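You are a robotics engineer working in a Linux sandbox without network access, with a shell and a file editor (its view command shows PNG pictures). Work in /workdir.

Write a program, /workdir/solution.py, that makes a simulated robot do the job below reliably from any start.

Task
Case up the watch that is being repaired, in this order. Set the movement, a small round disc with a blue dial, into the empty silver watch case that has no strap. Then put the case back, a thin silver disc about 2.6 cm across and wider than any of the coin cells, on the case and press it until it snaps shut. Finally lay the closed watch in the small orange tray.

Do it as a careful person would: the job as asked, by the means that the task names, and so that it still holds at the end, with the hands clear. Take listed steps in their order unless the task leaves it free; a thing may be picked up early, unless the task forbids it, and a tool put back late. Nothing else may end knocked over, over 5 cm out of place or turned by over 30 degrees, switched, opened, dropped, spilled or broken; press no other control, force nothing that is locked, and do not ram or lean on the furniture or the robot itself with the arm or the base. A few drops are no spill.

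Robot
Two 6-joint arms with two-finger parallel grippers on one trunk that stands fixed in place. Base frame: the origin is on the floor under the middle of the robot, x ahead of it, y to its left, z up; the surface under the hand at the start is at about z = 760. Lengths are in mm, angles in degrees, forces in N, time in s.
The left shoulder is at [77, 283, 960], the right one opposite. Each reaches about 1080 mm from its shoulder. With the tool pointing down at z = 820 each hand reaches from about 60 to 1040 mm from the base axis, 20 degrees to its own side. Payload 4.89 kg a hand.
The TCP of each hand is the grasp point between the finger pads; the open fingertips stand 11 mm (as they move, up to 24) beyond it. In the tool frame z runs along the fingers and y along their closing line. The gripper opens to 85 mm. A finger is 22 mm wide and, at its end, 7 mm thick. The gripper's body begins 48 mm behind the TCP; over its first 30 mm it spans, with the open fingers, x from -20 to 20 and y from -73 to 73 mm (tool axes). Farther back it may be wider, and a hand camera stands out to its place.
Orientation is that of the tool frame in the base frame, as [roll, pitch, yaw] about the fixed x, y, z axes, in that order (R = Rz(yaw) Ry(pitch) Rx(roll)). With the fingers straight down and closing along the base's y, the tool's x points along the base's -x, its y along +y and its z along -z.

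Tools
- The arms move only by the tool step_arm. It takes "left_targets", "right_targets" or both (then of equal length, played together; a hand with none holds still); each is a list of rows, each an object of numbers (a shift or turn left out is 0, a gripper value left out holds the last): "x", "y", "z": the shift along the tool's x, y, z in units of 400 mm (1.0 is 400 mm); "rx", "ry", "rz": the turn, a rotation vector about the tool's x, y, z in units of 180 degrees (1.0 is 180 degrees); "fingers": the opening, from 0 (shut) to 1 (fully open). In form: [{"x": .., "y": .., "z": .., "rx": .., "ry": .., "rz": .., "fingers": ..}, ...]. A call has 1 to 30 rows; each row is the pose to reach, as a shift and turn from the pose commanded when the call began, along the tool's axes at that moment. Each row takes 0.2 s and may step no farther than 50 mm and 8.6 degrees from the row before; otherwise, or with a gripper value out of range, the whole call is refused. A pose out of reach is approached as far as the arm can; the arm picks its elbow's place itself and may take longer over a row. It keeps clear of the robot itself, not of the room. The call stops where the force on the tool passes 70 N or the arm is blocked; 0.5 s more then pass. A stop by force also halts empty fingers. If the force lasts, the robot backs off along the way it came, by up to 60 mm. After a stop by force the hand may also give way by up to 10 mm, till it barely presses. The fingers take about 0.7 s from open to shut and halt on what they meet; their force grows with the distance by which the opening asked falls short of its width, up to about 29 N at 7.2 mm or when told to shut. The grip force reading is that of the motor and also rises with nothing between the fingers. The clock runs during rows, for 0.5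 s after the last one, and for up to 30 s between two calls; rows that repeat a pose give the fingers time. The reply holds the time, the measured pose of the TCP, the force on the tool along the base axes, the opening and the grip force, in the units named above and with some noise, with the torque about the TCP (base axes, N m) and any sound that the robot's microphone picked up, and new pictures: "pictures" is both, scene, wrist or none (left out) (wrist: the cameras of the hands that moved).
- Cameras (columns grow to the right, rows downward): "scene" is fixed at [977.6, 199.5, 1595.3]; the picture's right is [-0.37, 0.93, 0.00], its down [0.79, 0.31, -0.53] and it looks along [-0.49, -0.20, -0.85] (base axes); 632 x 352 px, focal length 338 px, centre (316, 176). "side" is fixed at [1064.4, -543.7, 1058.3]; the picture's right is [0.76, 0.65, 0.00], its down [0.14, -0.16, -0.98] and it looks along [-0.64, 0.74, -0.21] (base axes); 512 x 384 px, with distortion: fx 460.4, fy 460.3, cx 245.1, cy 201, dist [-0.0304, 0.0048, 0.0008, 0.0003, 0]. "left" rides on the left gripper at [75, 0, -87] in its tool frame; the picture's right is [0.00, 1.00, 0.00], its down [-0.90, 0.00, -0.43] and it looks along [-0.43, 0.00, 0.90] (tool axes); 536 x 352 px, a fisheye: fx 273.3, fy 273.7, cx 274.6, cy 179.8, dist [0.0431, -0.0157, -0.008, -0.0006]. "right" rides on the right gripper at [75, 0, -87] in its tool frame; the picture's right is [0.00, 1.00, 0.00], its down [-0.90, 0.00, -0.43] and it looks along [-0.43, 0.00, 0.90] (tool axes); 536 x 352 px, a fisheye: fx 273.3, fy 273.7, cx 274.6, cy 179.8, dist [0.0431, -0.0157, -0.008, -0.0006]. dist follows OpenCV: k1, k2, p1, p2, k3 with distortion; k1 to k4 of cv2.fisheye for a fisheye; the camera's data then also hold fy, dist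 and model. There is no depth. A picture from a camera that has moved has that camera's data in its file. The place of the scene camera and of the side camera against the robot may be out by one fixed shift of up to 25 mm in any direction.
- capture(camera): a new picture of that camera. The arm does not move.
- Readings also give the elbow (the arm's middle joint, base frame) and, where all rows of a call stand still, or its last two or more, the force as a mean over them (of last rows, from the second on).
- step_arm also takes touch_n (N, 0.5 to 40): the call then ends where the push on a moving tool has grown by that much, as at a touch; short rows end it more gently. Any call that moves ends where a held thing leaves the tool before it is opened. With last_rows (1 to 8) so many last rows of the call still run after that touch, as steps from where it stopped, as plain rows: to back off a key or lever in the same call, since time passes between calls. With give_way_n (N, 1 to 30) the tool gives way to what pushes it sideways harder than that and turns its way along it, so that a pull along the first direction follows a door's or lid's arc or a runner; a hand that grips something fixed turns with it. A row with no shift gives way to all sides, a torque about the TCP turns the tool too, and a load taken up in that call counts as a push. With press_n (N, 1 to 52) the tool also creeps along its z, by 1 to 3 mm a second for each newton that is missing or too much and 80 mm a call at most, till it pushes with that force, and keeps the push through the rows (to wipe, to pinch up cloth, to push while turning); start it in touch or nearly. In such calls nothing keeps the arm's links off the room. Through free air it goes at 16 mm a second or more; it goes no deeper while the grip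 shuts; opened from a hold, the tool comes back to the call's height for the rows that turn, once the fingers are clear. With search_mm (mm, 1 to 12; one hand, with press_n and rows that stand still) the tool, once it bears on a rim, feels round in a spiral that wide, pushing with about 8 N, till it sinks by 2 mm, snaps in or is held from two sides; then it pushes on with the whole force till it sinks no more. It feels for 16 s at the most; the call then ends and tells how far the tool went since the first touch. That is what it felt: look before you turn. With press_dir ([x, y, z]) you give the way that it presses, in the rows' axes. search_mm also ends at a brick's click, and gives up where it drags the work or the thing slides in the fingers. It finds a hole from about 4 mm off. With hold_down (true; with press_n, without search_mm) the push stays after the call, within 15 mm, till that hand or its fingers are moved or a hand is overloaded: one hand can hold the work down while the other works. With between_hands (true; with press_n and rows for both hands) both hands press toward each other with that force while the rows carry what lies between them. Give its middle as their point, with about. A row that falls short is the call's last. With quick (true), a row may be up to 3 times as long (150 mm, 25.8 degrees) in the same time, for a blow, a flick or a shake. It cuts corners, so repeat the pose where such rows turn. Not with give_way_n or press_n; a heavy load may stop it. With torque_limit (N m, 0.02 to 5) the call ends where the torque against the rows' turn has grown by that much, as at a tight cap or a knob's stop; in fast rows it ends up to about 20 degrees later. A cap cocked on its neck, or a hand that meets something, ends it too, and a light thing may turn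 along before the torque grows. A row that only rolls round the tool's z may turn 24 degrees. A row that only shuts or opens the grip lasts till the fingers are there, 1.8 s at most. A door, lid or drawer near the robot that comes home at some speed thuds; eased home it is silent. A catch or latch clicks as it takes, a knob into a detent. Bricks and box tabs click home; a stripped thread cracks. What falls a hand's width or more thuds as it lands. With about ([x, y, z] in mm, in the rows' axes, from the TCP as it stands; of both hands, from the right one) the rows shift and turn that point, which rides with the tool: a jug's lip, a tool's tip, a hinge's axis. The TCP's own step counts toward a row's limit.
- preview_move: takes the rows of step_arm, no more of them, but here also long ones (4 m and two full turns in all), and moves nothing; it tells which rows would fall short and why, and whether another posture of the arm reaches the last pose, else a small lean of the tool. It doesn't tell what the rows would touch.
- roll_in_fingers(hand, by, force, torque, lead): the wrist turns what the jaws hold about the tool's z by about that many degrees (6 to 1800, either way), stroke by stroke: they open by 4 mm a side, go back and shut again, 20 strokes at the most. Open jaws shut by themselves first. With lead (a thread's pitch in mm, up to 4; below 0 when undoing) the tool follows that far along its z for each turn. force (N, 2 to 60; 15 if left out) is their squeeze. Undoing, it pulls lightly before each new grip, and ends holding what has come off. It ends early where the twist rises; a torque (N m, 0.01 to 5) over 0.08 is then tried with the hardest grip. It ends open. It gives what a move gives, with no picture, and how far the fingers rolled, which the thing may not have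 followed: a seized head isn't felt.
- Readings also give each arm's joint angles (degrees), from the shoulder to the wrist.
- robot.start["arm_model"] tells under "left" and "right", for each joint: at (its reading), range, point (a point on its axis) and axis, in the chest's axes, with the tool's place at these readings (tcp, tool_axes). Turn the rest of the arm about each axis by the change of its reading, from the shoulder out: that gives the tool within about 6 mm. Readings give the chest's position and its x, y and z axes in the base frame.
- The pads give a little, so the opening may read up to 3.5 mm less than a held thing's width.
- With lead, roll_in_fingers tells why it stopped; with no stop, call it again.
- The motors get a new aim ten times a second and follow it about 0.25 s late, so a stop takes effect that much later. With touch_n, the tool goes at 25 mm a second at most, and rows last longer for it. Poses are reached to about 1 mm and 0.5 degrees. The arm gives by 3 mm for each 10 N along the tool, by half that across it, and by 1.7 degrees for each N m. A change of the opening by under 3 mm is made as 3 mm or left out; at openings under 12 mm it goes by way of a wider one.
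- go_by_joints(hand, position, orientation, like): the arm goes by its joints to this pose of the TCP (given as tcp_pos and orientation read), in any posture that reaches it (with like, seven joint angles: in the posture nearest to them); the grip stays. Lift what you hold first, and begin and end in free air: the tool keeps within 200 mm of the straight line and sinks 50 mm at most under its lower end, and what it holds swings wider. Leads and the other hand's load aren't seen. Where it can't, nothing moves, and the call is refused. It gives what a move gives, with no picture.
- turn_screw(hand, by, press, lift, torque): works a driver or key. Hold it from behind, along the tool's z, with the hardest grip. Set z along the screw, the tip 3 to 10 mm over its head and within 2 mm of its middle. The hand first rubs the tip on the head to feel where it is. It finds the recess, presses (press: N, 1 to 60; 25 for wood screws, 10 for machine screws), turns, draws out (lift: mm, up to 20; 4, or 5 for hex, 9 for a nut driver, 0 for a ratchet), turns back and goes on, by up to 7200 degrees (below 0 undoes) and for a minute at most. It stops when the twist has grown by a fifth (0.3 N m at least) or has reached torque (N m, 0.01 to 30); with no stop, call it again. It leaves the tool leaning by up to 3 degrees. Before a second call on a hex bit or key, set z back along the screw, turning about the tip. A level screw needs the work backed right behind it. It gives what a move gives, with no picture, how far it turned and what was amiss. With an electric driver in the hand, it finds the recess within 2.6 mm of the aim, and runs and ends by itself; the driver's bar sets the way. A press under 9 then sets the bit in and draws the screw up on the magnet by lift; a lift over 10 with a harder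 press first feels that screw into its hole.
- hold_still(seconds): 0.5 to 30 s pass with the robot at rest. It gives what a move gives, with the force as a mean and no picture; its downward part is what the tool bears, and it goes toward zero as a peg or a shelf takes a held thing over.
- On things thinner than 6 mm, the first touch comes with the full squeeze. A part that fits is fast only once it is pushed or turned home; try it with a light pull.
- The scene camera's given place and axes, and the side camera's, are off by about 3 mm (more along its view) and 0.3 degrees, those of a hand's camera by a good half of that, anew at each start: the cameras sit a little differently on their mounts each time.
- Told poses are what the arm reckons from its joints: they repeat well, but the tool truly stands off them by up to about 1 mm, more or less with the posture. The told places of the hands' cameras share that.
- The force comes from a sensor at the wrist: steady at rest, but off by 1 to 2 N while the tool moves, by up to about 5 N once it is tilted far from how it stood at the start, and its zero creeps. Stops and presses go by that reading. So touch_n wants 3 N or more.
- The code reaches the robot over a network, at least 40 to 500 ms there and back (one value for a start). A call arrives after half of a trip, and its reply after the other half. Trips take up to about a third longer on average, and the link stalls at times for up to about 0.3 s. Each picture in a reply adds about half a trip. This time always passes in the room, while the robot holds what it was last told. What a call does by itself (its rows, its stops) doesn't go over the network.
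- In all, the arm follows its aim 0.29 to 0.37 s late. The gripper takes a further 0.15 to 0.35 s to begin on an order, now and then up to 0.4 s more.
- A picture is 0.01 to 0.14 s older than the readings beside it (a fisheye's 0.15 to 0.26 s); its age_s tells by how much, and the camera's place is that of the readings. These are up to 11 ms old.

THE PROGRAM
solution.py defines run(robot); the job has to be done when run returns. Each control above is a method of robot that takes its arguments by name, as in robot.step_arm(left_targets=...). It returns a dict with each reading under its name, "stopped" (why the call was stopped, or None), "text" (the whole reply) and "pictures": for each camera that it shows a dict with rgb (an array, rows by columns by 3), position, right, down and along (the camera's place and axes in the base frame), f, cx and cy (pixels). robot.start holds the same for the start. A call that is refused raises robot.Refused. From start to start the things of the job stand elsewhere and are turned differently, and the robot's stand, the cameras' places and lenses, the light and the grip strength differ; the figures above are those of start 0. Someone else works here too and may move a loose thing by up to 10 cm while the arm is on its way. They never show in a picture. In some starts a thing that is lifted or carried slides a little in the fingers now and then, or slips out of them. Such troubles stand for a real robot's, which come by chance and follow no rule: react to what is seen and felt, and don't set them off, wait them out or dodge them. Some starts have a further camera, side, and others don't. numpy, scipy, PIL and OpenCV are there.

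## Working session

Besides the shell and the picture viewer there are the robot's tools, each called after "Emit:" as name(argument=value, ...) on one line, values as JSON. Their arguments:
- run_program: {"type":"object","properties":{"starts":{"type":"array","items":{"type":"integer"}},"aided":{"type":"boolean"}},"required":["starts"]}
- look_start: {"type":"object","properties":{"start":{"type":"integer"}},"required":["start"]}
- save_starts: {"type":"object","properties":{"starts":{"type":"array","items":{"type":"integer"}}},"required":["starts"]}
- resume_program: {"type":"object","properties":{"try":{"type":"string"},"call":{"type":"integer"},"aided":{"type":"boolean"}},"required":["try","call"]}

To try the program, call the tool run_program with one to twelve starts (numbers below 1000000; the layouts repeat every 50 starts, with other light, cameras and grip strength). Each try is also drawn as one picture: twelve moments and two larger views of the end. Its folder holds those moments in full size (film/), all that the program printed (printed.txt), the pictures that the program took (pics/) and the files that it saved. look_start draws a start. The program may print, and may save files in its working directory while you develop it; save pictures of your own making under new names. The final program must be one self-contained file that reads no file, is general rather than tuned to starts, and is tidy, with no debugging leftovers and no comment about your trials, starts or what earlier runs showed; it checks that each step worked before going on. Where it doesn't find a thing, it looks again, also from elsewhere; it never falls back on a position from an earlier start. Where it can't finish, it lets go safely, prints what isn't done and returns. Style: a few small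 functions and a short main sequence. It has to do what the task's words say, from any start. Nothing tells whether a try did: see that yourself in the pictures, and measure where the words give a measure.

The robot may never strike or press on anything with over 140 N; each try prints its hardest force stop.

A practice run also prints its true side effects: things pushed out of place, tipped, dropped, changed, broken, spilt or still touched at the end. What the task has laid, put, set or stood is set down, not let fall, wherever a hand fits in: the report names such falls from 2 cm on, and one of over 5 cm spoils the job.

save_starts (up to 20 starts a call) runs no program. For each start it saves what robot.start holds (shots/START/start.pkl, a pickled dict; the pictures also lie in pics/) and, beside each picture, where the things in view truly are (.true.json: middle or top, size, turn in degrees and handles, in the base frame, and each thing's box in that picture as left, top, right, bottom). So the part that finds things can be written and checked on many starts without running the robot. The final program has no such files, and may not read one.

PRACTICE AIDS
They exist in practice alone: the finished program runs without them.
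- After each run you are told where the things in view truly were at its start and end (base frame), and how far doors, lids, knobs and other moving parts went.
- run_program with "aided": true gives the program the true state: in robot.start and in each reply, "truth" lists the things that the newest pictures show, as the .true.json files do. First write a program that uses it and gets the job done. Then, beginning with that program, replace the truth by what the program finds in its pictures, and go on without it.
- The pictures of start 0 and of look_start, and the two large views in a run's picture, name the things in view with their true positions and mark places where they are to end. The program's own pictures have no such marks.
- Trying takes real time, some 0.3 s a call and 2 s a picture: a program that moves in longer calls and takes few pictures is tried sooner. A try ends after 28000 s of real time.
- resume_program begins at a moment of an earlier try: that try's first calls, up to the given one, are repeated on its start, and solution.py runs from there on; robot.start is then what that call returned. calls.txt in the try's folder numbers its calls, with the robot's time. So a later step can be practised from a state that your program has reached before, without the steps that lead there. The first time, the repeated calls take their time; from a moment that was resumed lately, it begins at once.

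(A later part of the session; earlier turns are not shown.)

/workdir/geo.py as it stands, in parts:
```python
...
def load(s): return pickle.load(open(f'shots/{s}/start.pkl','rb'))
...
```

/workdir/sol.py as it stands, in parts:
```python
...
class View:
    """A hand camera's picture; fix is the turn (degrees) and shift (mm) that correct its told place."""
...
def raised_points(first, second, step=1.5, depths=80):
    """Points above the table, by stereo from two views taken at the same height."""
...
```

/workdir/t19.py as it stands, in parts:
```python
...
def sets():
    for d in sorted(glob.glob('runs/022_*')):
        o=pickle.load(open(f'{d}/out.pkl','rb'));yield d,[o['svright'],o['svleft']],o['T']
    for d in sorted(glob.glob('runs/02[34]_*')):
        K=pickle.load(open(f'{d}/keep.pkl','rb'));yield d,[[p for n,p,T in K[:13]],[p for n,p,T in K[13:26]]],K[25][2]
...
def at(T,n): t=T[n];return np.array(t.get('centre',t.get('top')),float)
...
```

View /workdir/v/a.png

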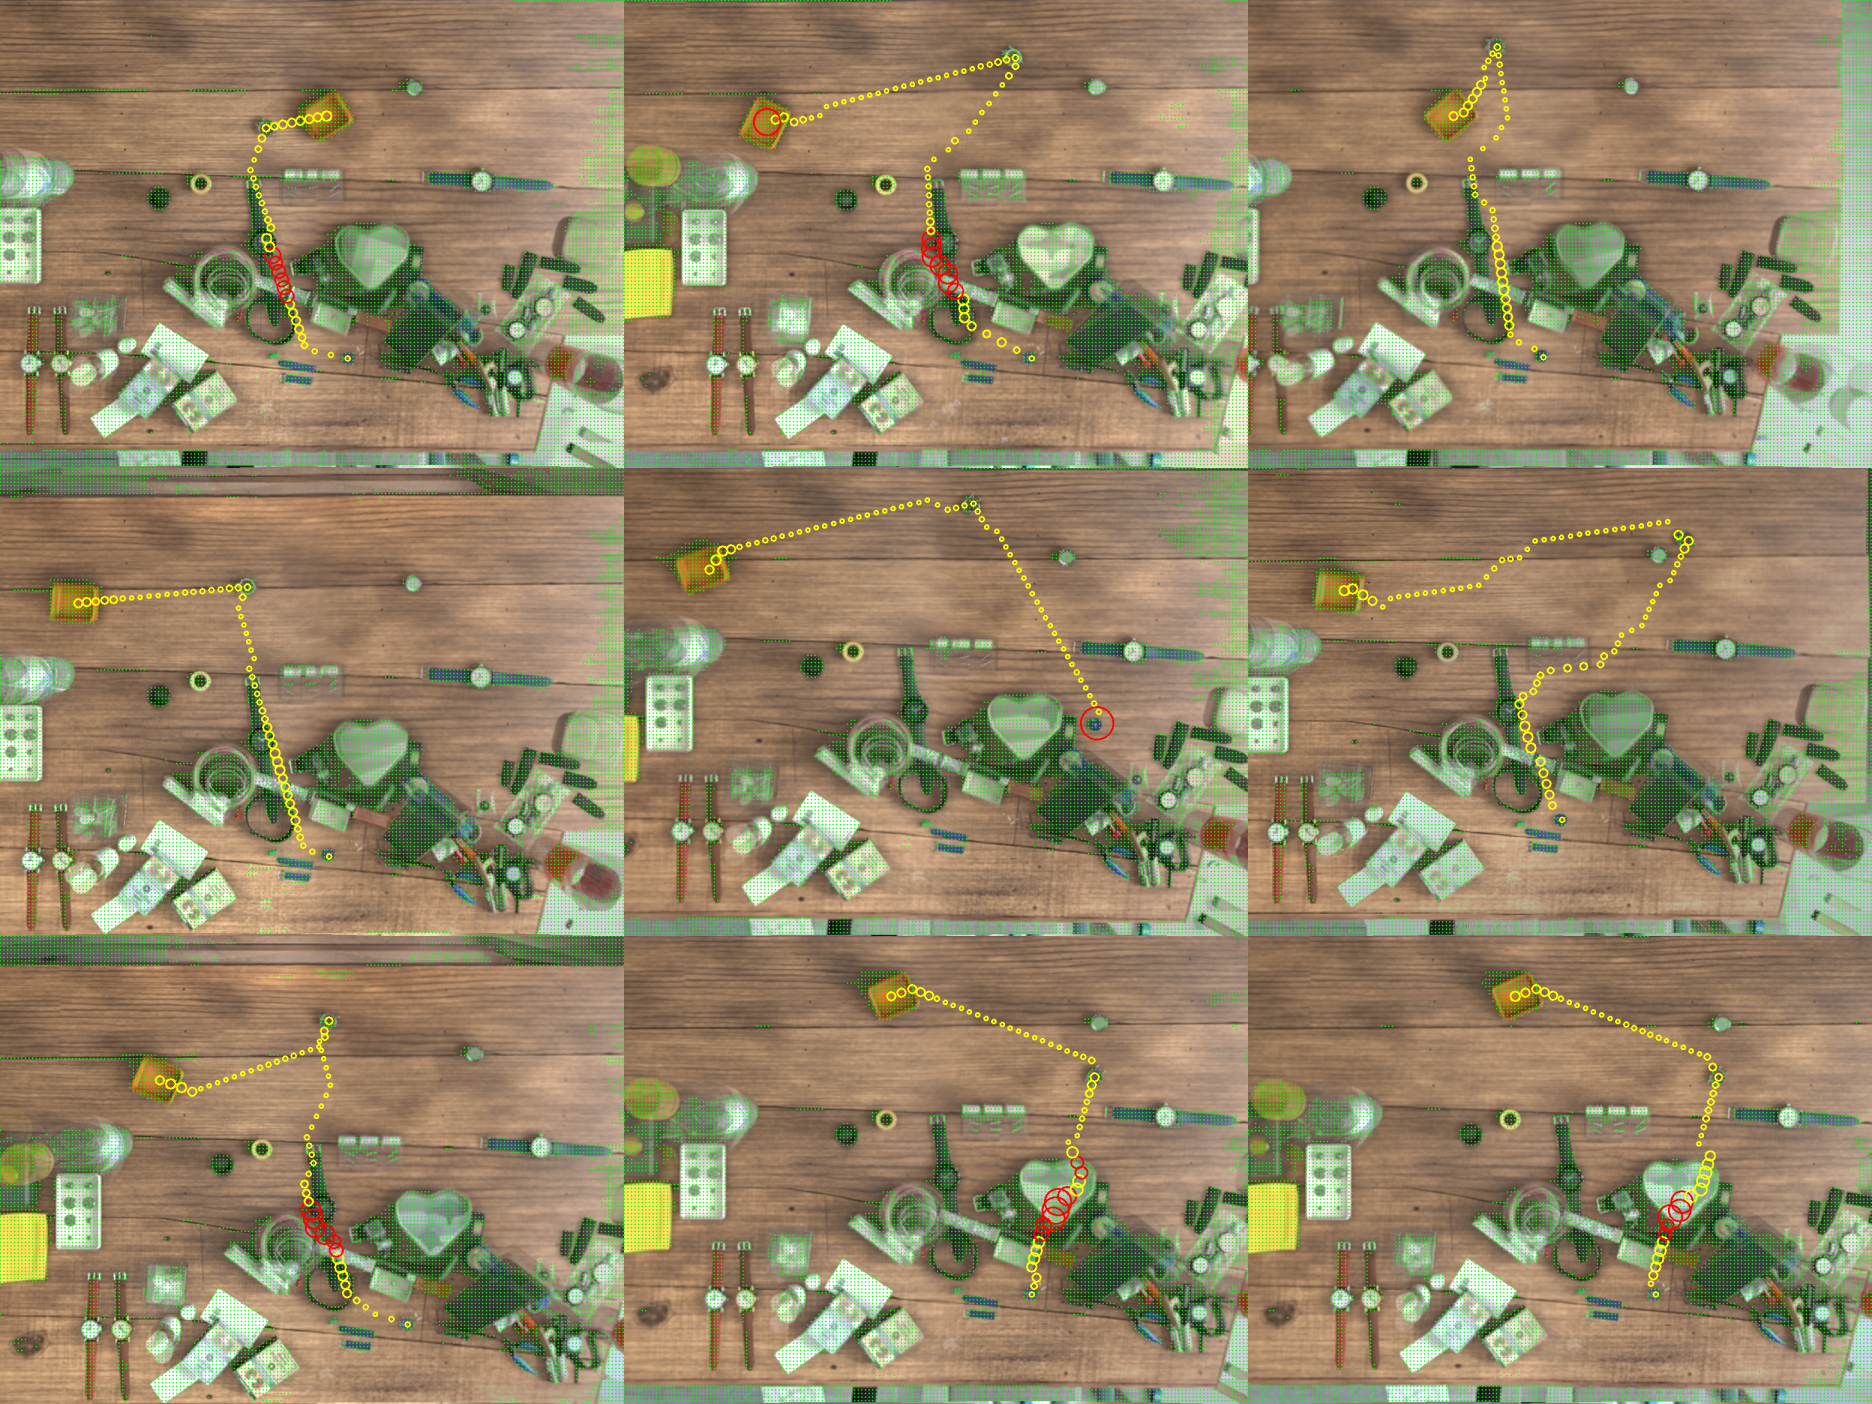

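```bash
cd /workdir; cat > t20.py <<'E'
from t19 import *
import matplotlib
E
python3 -c "import matplotlib" ; cat > t20.py <<'E'
from t19 import *
def raw(sweeps):
    clouds = [raised_points(*pair) for views in sweeps for pair in zip(views, views[1:])]
    points = np.vstack(clouds)
    votes = sum(np.isfinite(spatial.KDTree(cloud).query(points, distance_upper_bound=5)[0]) for cloud in clouds)
    return points,votes
def truth(d):
    s=d.split('start')[1];s=int(s)%50;T={}
    for f in glob.glob(f'shots/{s}/pics/*.true.json'):
        for t in json.load(open(f))['things']: T[t['name']]=t
    return T
if __name__=='__main__':
  R_={}
  for d,sw,T in sets():
    sw=[[View(p,np.zeros(6)) for p in s] for s in sw];R_[d]=raw(sw)+(at(T,'case back')[:2]-[365,170],)
  pickle.dump(R_,open('v/raw.pkl','wb'))
E
python3 t20.py; cat > t21.py <<'E'
import pickle,numpy as np,cv2
R=pickle.load(open('v/raw.pkl','rb'))
def draw(f):
    top=np.zeros((700,1100,3),np.uint8);side=np.zeros((300,1100,3),np.uint8)
    P=np.vstack([f(d,p,v)-np.r_[np.round(s/50)*50,0] for d,(p,v,s) in R.items()]);P=P[np.argsort(P[:,2])]
    for x,y,z in P[P[:,2]>790]:
        c=cv2.applyColorMap(np.uint8([[min((z-760),255)]]),cv2.COLORMAP_JET)[0,0].tolist()
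        cv2.circle(top,(int(y+600),int(x-300)),1,c,-1);cv2.circle(side,(int(y+600),int(1060-z)),1,c,-1)
    for z in range(800,1060,50): cv2.line(side,(0,1060-z),(1100,1060-z),(90,90,90));cv2.putText(side,str(z),(0,1060-z),0,.4,(255,255,255))
    return np.vstack([top,side])
if __name__=='__main__': cv2.imwrite('v/a.png',np.hstack([draw(lambda d,p,v:p[v>=k]) for k in (2,3)]))
E
python3 t21.py
```

```text
Still running in the background as job /tmp/bash_jobs.1000/9d0c4f5c6114 (pid 4895).Traceback (most recent call last):
  File "<string>", line 1, in <module>
    import matplotlib
ModuleNotFoundError: No module named 'matplotlib'
```

View /workdir/v/a.png

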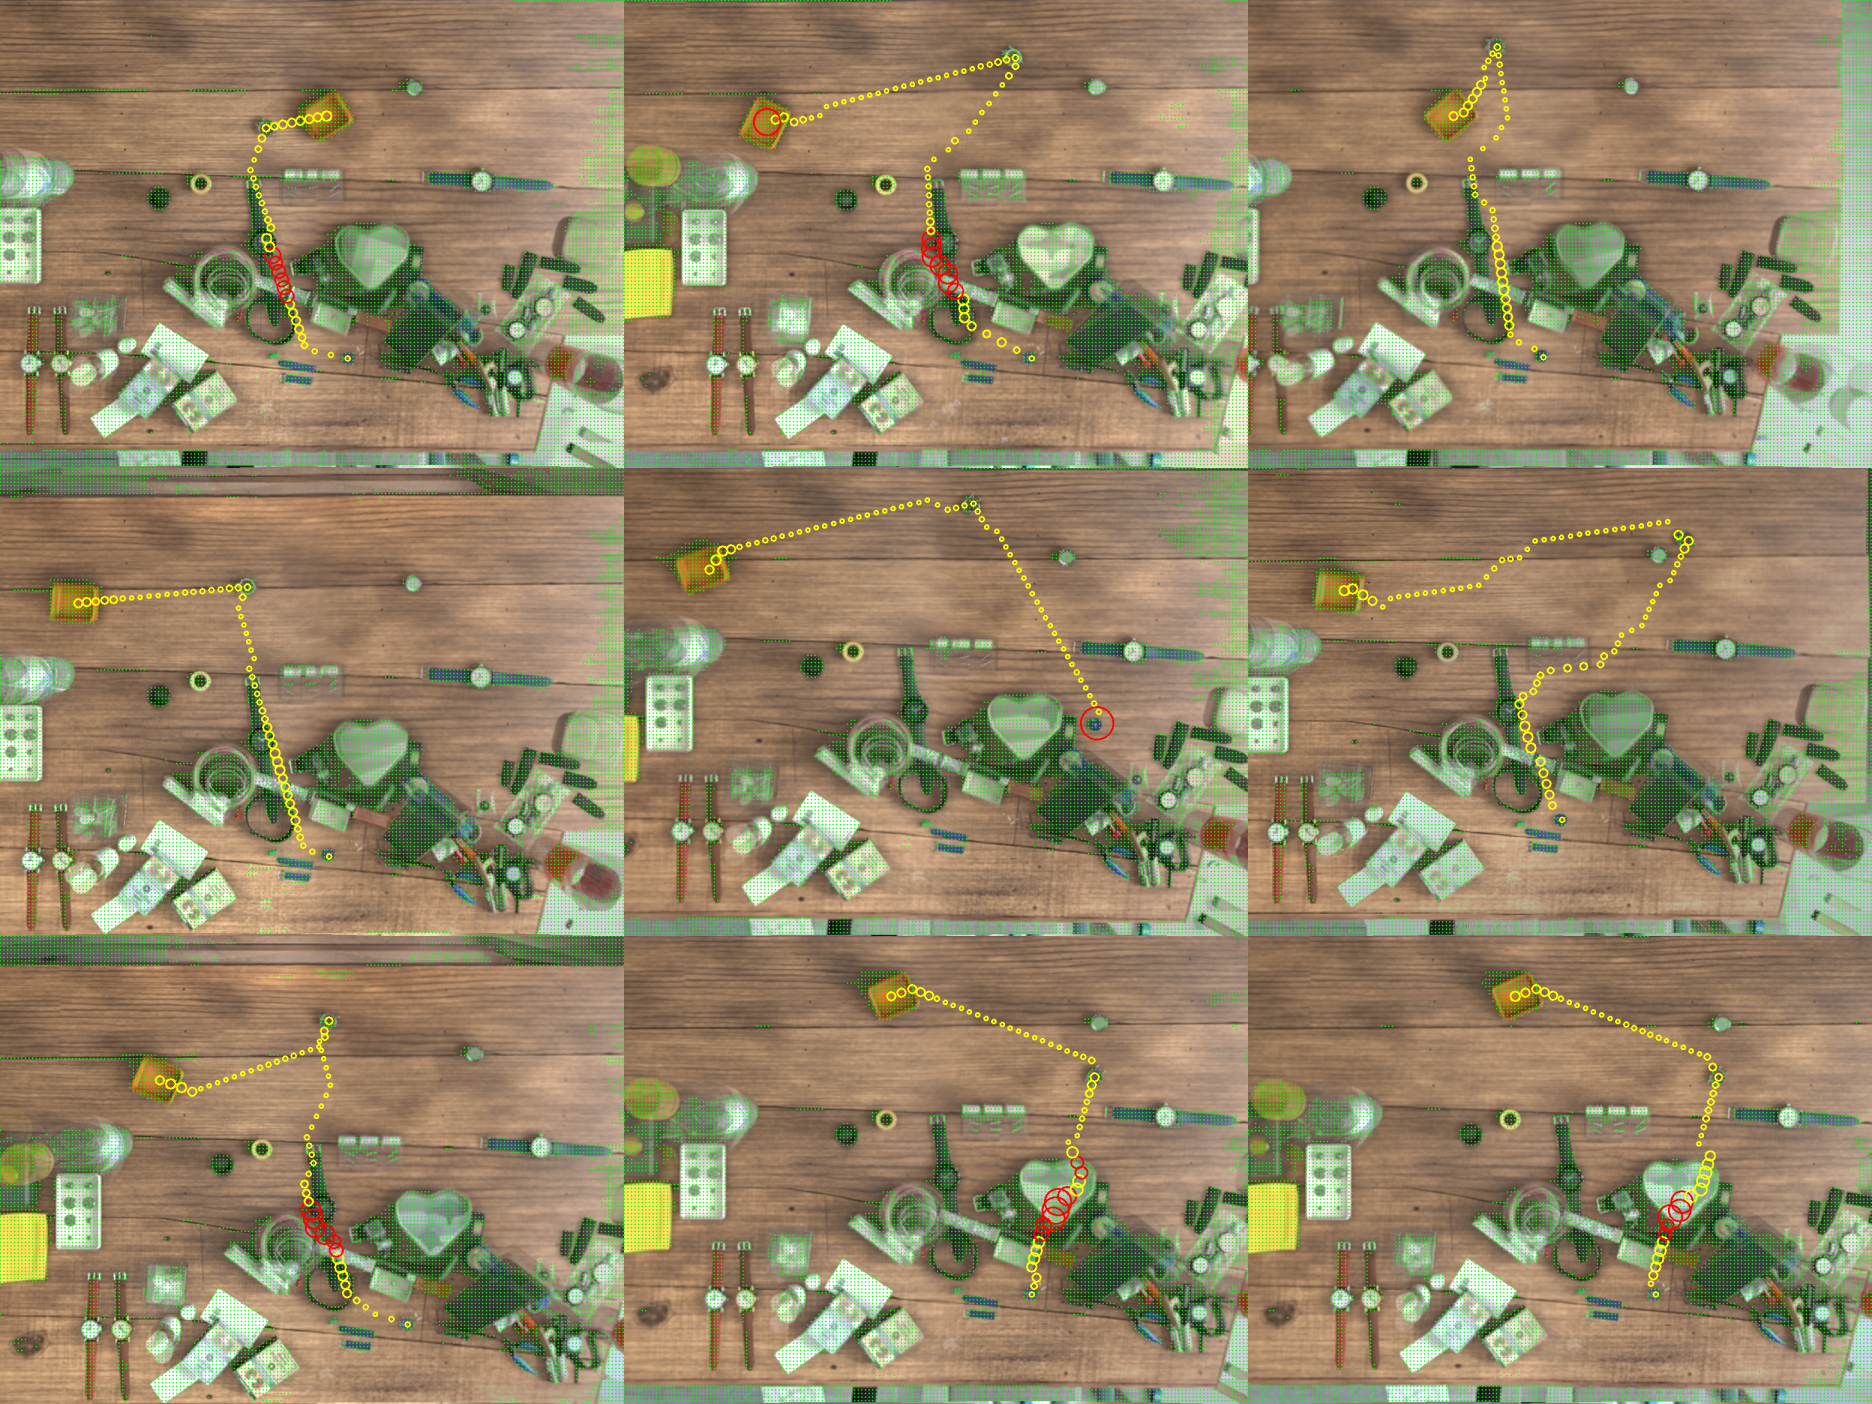

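```bash
cd /workdir; ls; cat /tmp/bash_jobs.1000/9d0c4f5c6114/rc; cat /tmp/bash_jobs.1000/9d0c4f5c6114/stdout /tmp/bash_jobs.1000/9d0c4f5c6114/stderr; ps aux | grep python | head; nproc; ls -la v | head -30
```

```text
core.py
crop.py
data.py
dbg.py
dbgq.py
exp.py
exp_aided.py
fix.pkl
geo.py
kp.py
lib0.py
lib1.py
main0.py
mont.py
pics
runs
shots
sn.py
sol.py
sol_v1.py
solution.py
spy.py
start0
t1.py
t10.py
t11.py
t12.py
t13.py
t14.py
t15.py
t16.py
t17.py
t18.py
t19.py
t2.py
t20.py
t21.py
t3.py
t3w.py
t4.py
t5.py
t6.py
t7.py
t8.py
t9.py
v
vis.py
x1.py
x2.py
x3.py
x4.py
Traceback (most recent call last):
  File "<string>", line 1, in <module>
    import matplotlib
ModuleNotFoundError: No module named 'matplotlib'
agent     5035  0.0  0.0   4320  2636 ?        S    04:50   0:00 grep python
2
total 91824
drwxr-xr-x 2 agent agent     4096 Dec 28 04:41 .
drwxr-xr-x 7 agent agent     4096 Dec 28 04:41 ..
-rw-r--r-- 1 agent agent  1534658 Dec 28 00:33 0_left.png
-rw-r--r-- 1 agent agent  1513237 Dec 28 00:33 0_right.png
-rw-r--r-- 1 agent agent  1957013 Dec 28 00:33 0_scene.png
-rw-r--r-- 1 agent agent  1621534 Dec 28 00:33 0_side.png
-rw-r--r-- 1 agent agent  1349608 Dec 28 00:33 20_left.png
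-rw-r--r-- 1 agent agent  1287425 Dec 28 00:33 20_right.png
-rw-r--r-- 1 agent agent  1686734 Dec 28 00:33 20_scene.png
-rw-r--r-- 1 agent agent  1415105 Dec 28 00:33 20_side.png
-rw-r--r-- 1 agent agent  1352200 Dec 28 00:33 3_left.png
-rw-r--r-- 1 agent agent  1430054 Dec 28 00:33 3_right.png
-rw-r--r-- 1 agent agent  2431224 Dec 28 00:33 3_scene.png
-rw-r--r-- 1 agent agent  1767501 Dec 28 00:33 3_side.png
-rw-r--r-- 1 agent agent  4681371 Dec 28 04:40 a.png
-rw-r--r-- 1 agent agent   486983 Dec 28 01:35 b.png
-rw-r--r-- 1 agent agent  2628833 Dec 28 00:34 m0.png
-rw-r--r-- 1 agent agent  3050557 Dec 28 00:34 m1.png
-rw-r--r-- 1 agent agent  1015743 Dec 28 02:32 mos10.png
-rw-r--r-- 1 agent agent   957622 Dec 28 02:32 mos15.png
-rw-r--r-- 1 agent agent  1003583 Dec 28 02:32 mos18.png
-rw-r--r-- 1 agent agent   972828 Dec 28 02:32 mos20.png
-rw-r--r-- 1 agent agent   955844 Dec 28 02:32 mos21.png
-rw-r--r-- 1 agent agent   931793 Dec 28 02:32 mos32.png
-rw-r--r-- 1 agent agent   936139 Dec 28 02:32 mos36.png
-rw-r--r-- 1 agent agent   942535 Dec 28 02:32 mos39.png
-rw-r--r-- 1 agent agent  1037742 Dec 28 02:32 mos7.png
-rw-r--r-- 1 agent agent   999931 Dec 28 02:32 mos9.png
-rw-r--r-- 1 agent agent 50546533 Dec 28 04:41 raw.pklcat: /tmp/bash_jobs.1000/9d0c4f5c6114/rc: No such file or directory
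```

```bash
cd /workdir; sed -n 1,430p sol.py
```

```text
"""Case up a watch: movement into the case, back pressed shut, closed watch into the orange tray."""
from collections import namedtuple
from functools import cached_property

import cv2
import numpy as np
from scipy import ndimage, optimize, spatial
from scipy.spatial.transform import Rotation

TABLE = 760.0
TRAVEL = 1060.0                     # at this height of the TCP the hand clears everything on the bench
REACH = 912.0                       # the upright hand takes things up to this far from its arm's base
TIP = 24.3                          # the nearly shut fingertips stand this far beyond the TCP
FINGER_ROW = 200                    # the fingers show below this row of a hand camera's picture
WOOD = np.array([150, 120, 95])     # pictures are balanced so that the table has this colour
UP = np.array([0.0, 0.0, 1.0])
YAWS = np.arange(-95, 96, 5)
TRAY_SIDES = np.array([60, 70])
# Fingers, knuckles, body, camera and plug as rounded boxes in the tool's axes:
# middle along x, half sizes along x and y, rounding, height of the underside above the fingertips.
HAND_BOXES = np.array([[0, 11, 26, 0, 0], [0, 20, 58, 0, 30], [0, 0, 0, 44, 68],
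                       [75, 35, 45, 0, 100], [-50, 20, 40, 0, 100]])

# A thing as seen from above: its radius, the heights at which that may lie, the coolness of its middle, how well it
# must match from afar, the opening to take it with and its apparent radius between the fingers.
Part = namedtuple('Part', 'name radius heights coolness likeness opening held bore lugs',
                  defaults=(None, None, None, None, 0, False))
MOVEMENT = Part('movement', 10.6, (763, 770), (0.48, 2), 0.88, 26, 10.82)
BACK = Part('case back', 13.15, (770.5, 761), (0.2, 0.6), 0.75, 34, 13.18)
EMPTY_CASE = Part('watch case', 13.5, (765.5,), (-0.2, 0.3), 0.5, bore=10, lugs=True)
FILLED_CASE = Part('watch case', 13.5, (765.5,), (0.48, 2), 0.75, lugs=True)
WATCH = Part('watch case', 13.6, (765.5, 770), (0.2, 0.65), 0.75, 36, lugs=True)
TRAY = Part('orange tray', None, (777,))

# Where a thing is; after a close look also the way its lugs or short sides point, the hand's yaw and the picture.
Sight = namedtuple('Sight', 'centre axis yaw view', defaults=(None, None, None))


class Trouble(Exception):
    """A step went wrong and may be tried again."""


# Geometry and colour

def heading(yaw):
    return np.array([np.cos(np.radians(yaw)), np.sin(np.radians(yaw))])


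def bearing(way):
    return np.degrees(np.arctan2(way[1], way[0]))


def gap(a, b):
    """The level distance between places."""
    return np.linalg.norm(np.asarray(a)[..., :2] - np.asarray(b)[..., :2], axis=-1)


def skew(yaw, axis):
    """The angle between two lines."""
    return abs((yaw - axis + 90) % 180 - 90)


def level(centre, z, along, across, yaw=0):
    """A level grid of points; its rows step along the heading and its columns across it."""
    a, b = np.meshgrid(along, across, indexing='ij')
    flat = np.asarray(centre[:2]) + a[..., None] * heading(yaw) + b[..., None] * heading(yaw + 90)
    return np.dstack([flat, np.full(a.shape, z)])


def square(centre, z, half, step):
    ticks = np.arange(-half, half + step / 2, step)
    return level(centre, z, ticks, ticks)


def rings(centre, z, radii):
    """Points on level circles; rows go round in steps of 4 degrees and columns outward."""
    x, y = heading(np.arange(90) * 4)[..., None] * radii
    return np.dstack([centre[0] + x, centre[1] + y, np.full_like(x, z)])


def blur(image, sigma):
    return cv2.GaussianBlur(np.asarray(image, np.float32), (0, 0), sigma)


def shrunk(mask, size):
    return cv2.erode(mask.astype(np.uint8), np.ones((size, size)))


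def coolness(colours):
    """About 0 for the table, 0.3 for steel, more for blue and below 0 for orange."""
    def tint(rgb):
        return np.log((0.75 * rgb[..., 0] + 0.25 * rgb[..., 1] + 8) / (rgb[..., 2] + 8))
    return (tint(WOOD) - tint(colours)).astype(np.float32)


def strangeness(colours):
    """How unlike bare wood each colour is."""
    brightness = np.log((colours.mean(-1) + 5) / WOOD.mean())
    return np.maximum(np.abs(coolness(colours)) - 0.08, 0) + np.maximum(np.abs(brightness) - 0.35, 0)


# Pictures

class View:
    """A hand camera's picture; fix is the turn (degrees) and shift (mm) that correct its told place."""

    def __init__(self, picture, fix):
        self.picture = picture
        told = np.column_stack([picture['right'], picture['down'], picture['along']])
        self.axes = told @ Rotation.from_rotvec(fix[:3], degrees=True).as_matrix()
        self.eye = np.asarray(picture['position']) + told @ fix[3:]

    def raw(self, points, rows=FINGER_ROW):
        """The picture's colours at the points, and which of them show above the given row."""
        p = self.picture
        x, y, z = np.moveaxis((points - self.eye) @ self.axes, -1, 0)
        r = np.hypot(x, y) + 1e-9
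        angle = np.minimum(np.arctan2(r, z), 1.3)
        bent = angle * (1 + sum(k * angle ** (2 * i + 2) for i, k in enumerate(p['dist'])))
        u, v = np.float32(p['cx'] + p['f'] * bent * x / r), np.float32(p['cy'] + p['fy'] * bent * y / r)
        colours = cv2.remap(p['rgb'].astype(np.float32), u, v, cv2.INTER_CUBIC, borderMode=cv2.BORDER_REPLICATE)
        return np.clip(colours, 0, 255), (bent < 1) & (u > 1) & (u < p['rgb'].shape[1] - 2) & (v > 1) & (v < rows)

    @cached_property
    def balance(self):
        """The gains that turn the commonest colour on the table into WOOD."""
        colours, seen = self.raw(square(self.eye + 60 * self.axes[:, 2], TABLE, 180, 3))
        colours, cool = colours[seen], coolness(colours[seen])
        common = np.ones(len(cool), bool)
        for _ in range(8):
            common = np.abs(cool - np.quantile(cool[common], 0.5, method='lower')) < 0.12
        return WOOD / np.maximum(np.median(colours[common], 0), 1)

    def colours(self, points, rows=FINGER_ROW):
        colours, seen = self.raw(points, rows)
        return colours * self.balance, seen

    def on_table(self, rays):
        """Where rays, given in the camera's axes, meet the table."""
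        rays = rays @ self.axes.T
        return self.eye[:2] + rays[:, :2] * (TABLE - self.eye[2]) / rays[:, 2:]


def grain(colours):
    """Fine texture as a grey picture, free of light and shade."""
    grey = np.log(colours.mean(-1) + 10)
    fine = blur(grey, 0.8) - blur(grey, 5)
    return np.clip(128 + 45 * fine / np.sqrt(blur(fine ** 2, 12) + 1e-4), 0, 255).astype(np.uint8)


def grain_matches(first, second, step=0.6):
    """Rays of two views that meet the same specks of the table."""
    plane = square(first.eye + [30, 0, 0], TABLE, 110, step)
    (a, in_a), (b, in_b) = first.raw(plane), second.raw(plane)
    specks = cv2.goodFeaturesToTrack(grain(a), 300, 0.01, 8, mask=shrunk(in_a & in_b, 25), blockSize=15)
    if specks is None:
        return np.zeros((2, 0, 3))
    moved, found, error = cv2.calcOpticalFlowPyrLK(grain(a), grain(b), specks, None, winSize=(25, 25), maxLevel=2)
    good = (found[:, 0] == 1) & (error[:, 0] < 25)
    return [(plane[0, 0] + step * np.c_[cells[good, 0, ::-1], np.zeros(good.sum())] - view.eye) @ view.axes
            for cells, view in ((specks, first), (moved, second))]


def fit_camera(pictures):
    """The small correction under which the table's grain lies in the same place in all pictures."""
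    def gaps(fix):
        apart = [View(pictures[0], fix).on_table(a) - View(picture, fix).on_table(b)
                 for picture, (a, b) in zip(pictures[1:], matches)]
        return np.r_[np.vstack(apart).ravel(), np.tile(fix / [4, 4, 4, 30, 30, 50], 30)]

    fix = np.zeros(6)
    for _ in range(2):
        matches = [grain_matches(View(pictures[0], fix), View(picture, fix)) for picture in pictures[1:]]
        fix = optimize.least_squares(gaps, fix, loss='cauchy', f_scale=0.2).x
    return fix


def raised_points(first, second, step=1.5, depths=80):
    """Points above the table, by stereo from two views taken at the same height."""
    way = (second.eye - first.eye)[:2]
    plane = level(first.eye + [60, 0, 0], TABLE - 15, np.arange(-400 - depths * step, 400, step),
                  np.arange(-400, 400, step), bearing(way)).swapaxes(0, 1)
    (a, in_a), (b, in_b) = first.raw(plane, FINGER_ROW + 15), second.raw(plane, FINGER_ROW + 15)
    b = np.clip(b * a[in_a & in_b].mean(0) / b[in_a & in_b].mean(0), 0, 255)
    matcher = cv2.StereoSGBM_create(0, depths, 5, P1=600, P2=2400, disp12MaxDiff=1, uniquenessRatio=15,
                                    speckleWindowSize=60, speckleRange=1)
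    shift = matcher.compute(a.astype(np.uint8, order='C'), b.astype(np.uint8, order='C')) / 16
    partner = np.clip(np.arange(shift.shape[1]) - np.rint(shift).astype(int), 0, shift.shape[1] - 1)
    textured = np.abs(np.gradient(blur(a.mean(-1), 0.8), axis=1)) > 2.5
    good = (shift > 0) & textured & (shrunk(in_a, 7) & np.take_along_axis(shrunk(in_b, 7), partner, 1) > 0)
    share = shift[good] / (shift[good] + np.linalg.norm(way) / step)
    points = plane[good] + share[:, None] * (first.eye - plane[good])
    return np.unique(np.rint(points[points[:, 2] > TABLE + 12] / 3), axis=0) * 3


def find_obstacles(sweeps):
    """The highest point of each column on which two pairs of views agree. Tall things may reach out of view."""
    clouds = [raised_points(*pair) for views in sweeps for pair in zip(views, views[1:])]
    points = np.vstack(clouds)
    votes = sum(np.isfinite(spatial.KDTree(cloud).query(points, distance_upper_bound=5)[0]) for cloud in clouds)
    points = points[votes >= 2]
    points = points[np.argsort(-points[:, 2])]
    points[points[:, 2] > TABLE + 145, 2] = TRAVEL - 60
    return points[np.unique(np.rint(points[:, :2] / 6), axis=0, return_index=True)[1]]


def mosaic(views, z):
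    """Points of the bench, a millimetre apart, and their colours blended from the views most nearly above."""
    plane = level([0, 0], z, np.arange(220, 1000), np.arange(-520, 520))
    weights = np.full(plane.shape[:2] + (1,), 1e-5)
    total = weights * WOOD
    for view in views:
        near = np.abs(plane[:, 0, 0] - view.eye[0] - 90) < 190
        if near.any():
            colours, seen = view.colours(plane[near])
            weight = (seen * np.exp(-(gap(plane[near], view.eye + [30, 0, 0]) / 130) ** 2))[..., None]
            total[near] += weight * colours
            weights[near] += weight
    return plane, total / weights


def low_things(views):
    """Points over whatever is not bare wood, at a height that stereo would miss."""
    plane, colours = mosaic(views, TABLE + 3)
    return plane[::6, ::6][blur(strangeness(colours), 2)[::6, ::6] > 0.08] + 7 * UP


def discs(plane, colours, part, likeness):
    """The places in a mosaic that look like the part, the best first."""
    def mean(image, kernel):
        return cv2.filter2D(image, -1, np.float32(kernel / window.sum()))

    size = int(part.radius) + 12
    radius = np.hypot(*np.mgrid[-size:size + 1, -size:size + 1])
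    window = radius <= size
    shape = blur((radius >= part.bore) & (radius < part.radius), 1.5)
    shape = (shape - shape[window].mean()) * window / shape[window].std()
    cool = coolness(colours)
    score = mean(cool, shape) / np.sqrt(mean(cool ** 2, window) - mean(cool, window) ** 2 + 0.03 ** 2)
    middle = blur(cool, 4)
    score[(middle < part.coolness[0]) | (middle > part.coolness[1])] = 0
    peaks = (score > likeness) & (score == ndimage.maximum_filter(score, 41))
    return list(plane[peaks][np.argsort(-score[peaks]), :2])


def candidates(views, part, likeness):
    plane, colours = mosaic(views, part.heights[0])
    if part is TRAY:
        return [centre for centre, _ in tray_shapes(plane, colours)][:1]
    return discs(plane, colours, part, likeness)


def fit_circle(view, guess, z, radius, reach, arcs=None):
    """Centre and radius of the outline of a grey or blue disc, and the share of that outline that was seen.

    With arcs, the yaw of the hand that holds the disc, only the edge between the fingers is used.
    """
    step = 0.1
    radii = radius + np.arange(-reach - 2, reach + 2, step)
    angles = np.arange(90) * 4
    used = np.ones(90, bool) if arcs is None else skew(angles, arcs) < 48
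    basis = np.c_[heading(angles).T, np.ones(90)][used]
    centre = np.array(guess[:2], float)
    for span, stride in ((reach, 0.3), (0.6, 0.15)):
        colours, seen = view.colours(rings(centre, z, radii), FINGER_ROW + (0 if arcs is None else 100))
        warmth = colours @ [0.75, 0.25, -0.95]
        edge = ndimage.gaussian_filter(warmth, (1, 3), order=(0, 1), mode=('wrap', 'nearest')) * seen / step
        edge = edge[used] / max(np.median(warmth[used, -10:]), 20)
        shifts = np.arange(-span, span + 0.01, stride)
        trials = np.stack(np.meshgrid(shifts, shifts, [-0.15, 0, 0.15]), -1).reshape(-1, 3)
        index = np.clip(np.rint((radius + trials @ basis.T - radii[0]) / step).astype(int), 0, len(radii) - 1)
        best = trials[np.minimum(edge, 0.5)[np.arange(len(basis)), index].mean(1).argmax()]
        near = np.maximum(edge, 0) ** 2 * (np.abs(radii - radius - (basis @ best)[:, None]) < 1.2)
        found = near @ radii / (near.sum(1) + 1e-9) - radius
        weight = np.minimum(np.sqrt(near.max(1)) / 0.4, 1)
        fit = optimize.least_squares(lambda q: weight * (basis @ q - found), best, loss='cauchy', f_scale=0.15).x
        centre = centre + fit[:2]
    return centre, radius + fit[2], np.mean((np.abs(basis @ fit - found) < 0.35) & (weight > 0.3))


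def recognise(view, part, guess, reach):
    """The middle of the part's top, if a disc of its size and colour lies near the guess."""
    for z in part.heights:
        centre, radius, share = fit_circle(view, guess, z, part.radius, reach)
        middle = np.median(coolness(view.colours(square(centre, z, 5, 0.5))[0]))
        coloured = part.lugs or part.coolness[0] < middle < part.coolness[1]
        if share > 0.45 and abs(radius - part.radius) < 0.6 and coloured:
            return np.r_[centre, z]


def lug_axis(view, centre):
    """The direction in which a case's two pairs of lugs point."""
    def contrast(yaw):
        colours, _ = view.colours(level(centre, TABLE + 4, np.r_[-17.5:-14:0.5, 14.5:18:0.5],
                                        [-10.5, -7.5, -6.5, -3.5, 3.5, 6.5, 7.5, 10.5], yaw))
        return coolness(colours).mean(0) @ [-1, 1, 1, -1, -1, 1, 1, -1]
    return max(range(-90, 90, 2), key=contrast)


def tray_shapes(plane, colours):
    """Middles of the orange patches shaped like the tray, with the direction of their short sides, the best first."""
    cool = blur(coolness(colours), 1.5)
    found = []
    for limit in (-0.2, -0.35, -0.55):
        for cells in cv2.findContours(np.uint8(cool < limit), cv2.RETR_EXTERNAL, cv2.CHAIN_APPROX_NONE)[0]:
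            outline = np.float32(plane[cells[:, 0, 1], cells[:, 0, 0], :2])
            centre, sides, yaw = cv2.minAreaRect(outline)
            misfit = np.abs(np.sort(sides) - TRAY_SIDES).max()
            if misfit < 9 and cv2.contourArea(outline) > 0.84 * np.prod(sides):
                found.append((misfit, centre, yaw + 90 * (sides[0] > sides[1])))
    return [(np.array(centre), yaw) for _, centre, yaw in sorted(found)]


def tray_outlines(guess, *views):
    """The tray shapes round the guess; what the first view does not show is taken from the next."""
    plane = square(guess, TRAY.heights[0], 90, 1)
    colours = WOOD
    for view in views[::-1]:
        shown, seen = view.colours(plane)
        colours = np.where(seen[..., None], shown, colours)
    return tray_shapes(plane, colours)


def clutter(view, centre, part, yaw):
    """How much lies where the open fingers would come down beside the part."""
    beside = np.arange(part.radius + 2.5, part.opening / 2 + 10, 0.5)
    colours, seen = view.colours(level(centre, TABLE, np.arange(-13, 13.1, 0.5), np.r_[-beside, beside], yaw))
    return np.where(seen, strangeness(colours), 0.02).mean()


def held_offset(view, hand):
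    """Where the held disc sits beside the TCP. If it has slid up or down in the fingers, its size tells how far."""
    z = hand.place[2] - hand.hang
    centre, radius, _ = fit_circle(view, hand.place, z, hand.load.radius, 7, arcs=hand.yaw)
    if abs(radius / hand.load.held - 1) > 0.021:
        centre = view.eye[:2] + (centre - view.eye[:2]) * hand.load.held / radius
    return centre - hand.place[:2]


def tray_holds_watch(tray):
    colours, _ = tray.view.colours(level(tray.centre, TABLE + 9, np.arange(-24, 25), np.arange(-29, 30), tray.axis))
    return np.sum(coolness(colours) > 0) > 350


# The robot

class Hand:
    """One arm with its camera. The tool points down; at yaw 0 it closes along y."""

    def __init__(self, robot, side, bench):
        self.robot, self.side, self.bench, self.reply = robot, side, bench, robot.start
        self.sign = 1 if side == 'left' else -1
        self.base = np.array([60.0, 420.0 * self.sign])
        self.fix = np.zeros(6)
        self.load = None
        self.hang = 0

    def read(self, name):
        return self.reply[f'{self.side}_{name}']

    @property
    def place(self):
        return np.array(self.read('tcp_pos'), float)

    @property
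    def yaw(self):
        return self.read('orientation')[2] % 360 - 180

    @property
    def to_tool(self):
        return Rotation.from_euler('xyz', self.read('orientation'), degrees=True).inv()

    def within_reach(self, place):
        """The nearest point at that height that the upright hand can get to."""
        limit = np.hypot(np.sqrt(812 ** 2 - (place[2] - 718) ** 2) + 100, 127)
        return np.r_[self.base + (place[:2] - self.base) * min(1, limit / gap(place, self.base)), place[2]]

    def ceiling(self, places):
        """The greatest heights that the upright hand can get to over the places."""
        stretch = np.sqrt(np.maximum(gap(places, self.base) ** 2 - 127 ** 2, 0)) - 100
        return 718 + np.sqrt(np.maximum(813 ** 2 - stretch ** 2, 0))

    def call(self, rows, **options):
        self.reply = self.robot.step_arm(**{f'{self.side}_targets': rows}, **options)
        self.bench.snapped |= 'heard: snap' in self.reply['text']
        stopped = self.reply['stopped']
        if self.load and ('left the tool' in str(stopped) or self.read('width') < self.load.radius):
            lost, self.load = self.load, None
            self.bench.sights[lost.name] = Sight(self.place)
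            raise Trouble(f'the {lost.name} slipped out of the fingers')
        if stopped and not options:
            raise Trouble(f'the {self.side} hand was stopped: {stopped}')
        return stopped

    def step(self, path, **options):
        """One call; each row of the path is a shift in the base frame and a turn, from where the hand is."""
        path = np.array(path, float)
        rows = np.c_[self.to_tool.apply(path[:, :3]) / 400, -path[:, 3] / 180]
        return self.call([dict(zip(('x', 'y', 'z', 'rz'), row)) for row in rows], **options)

    def lean(self, angle):
        """Leans the fingers outward by the angle; 0 sets them upright."""
        turn = self.to_tool * Rotation.from_euler('xyz', [180, angle, 180 + self.yaw], degrees=True)
        self.call([dict(zip(('rx', 'ry', 'rz'), row)) for row in np.linspace(0, turn.as_rotvec() / np.pi, 6)[1:]])

    def grip(self, opening):
        self.call([dict(fingers=opening / 85)])
        return self.read('width')

    def follow(self, poses, pace, rest=0, **options):
        """Goes through poses (x, y, z, yaw) by so many mm a row; returns why it was stopped, if it was."""
        poses = np.vstack([np.r_[self.place, self.yaw], poses])
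        legs = np.diff(poses, axis=0)
        rows = np.r_[0, np.cumsum(np.maximum(np.linalg.norm(legs[:, :3], axis=1) / pace, np.abs(legs[:, 3]) / 7.5))]
        count = max(np.ceil(rows[-1]), 1)
        path = np.column_stack([np.interp(np.arange(1, count + rest + 1) * rows[-1] / count, rows, values)
                                for values in poses.T])
        for first in range(0, len(path), 30):
            stopped = self.step(path[first:first + 30] - np.r_[self.place, self.yaw], **options)
            if stopped:
                return stopped

    def go(self, place, pace, rest=0, **options):
        return self.follow([np.r_[place, self.yaw]], pace, rest, **options)

    def rise(self, z, pace=45):
        z = min(z, self.ceiling(self.place))
        for _ in range(3):
            if self.place[2] < z - 2:
                self.go([*self.place[:2], z], pace)
```

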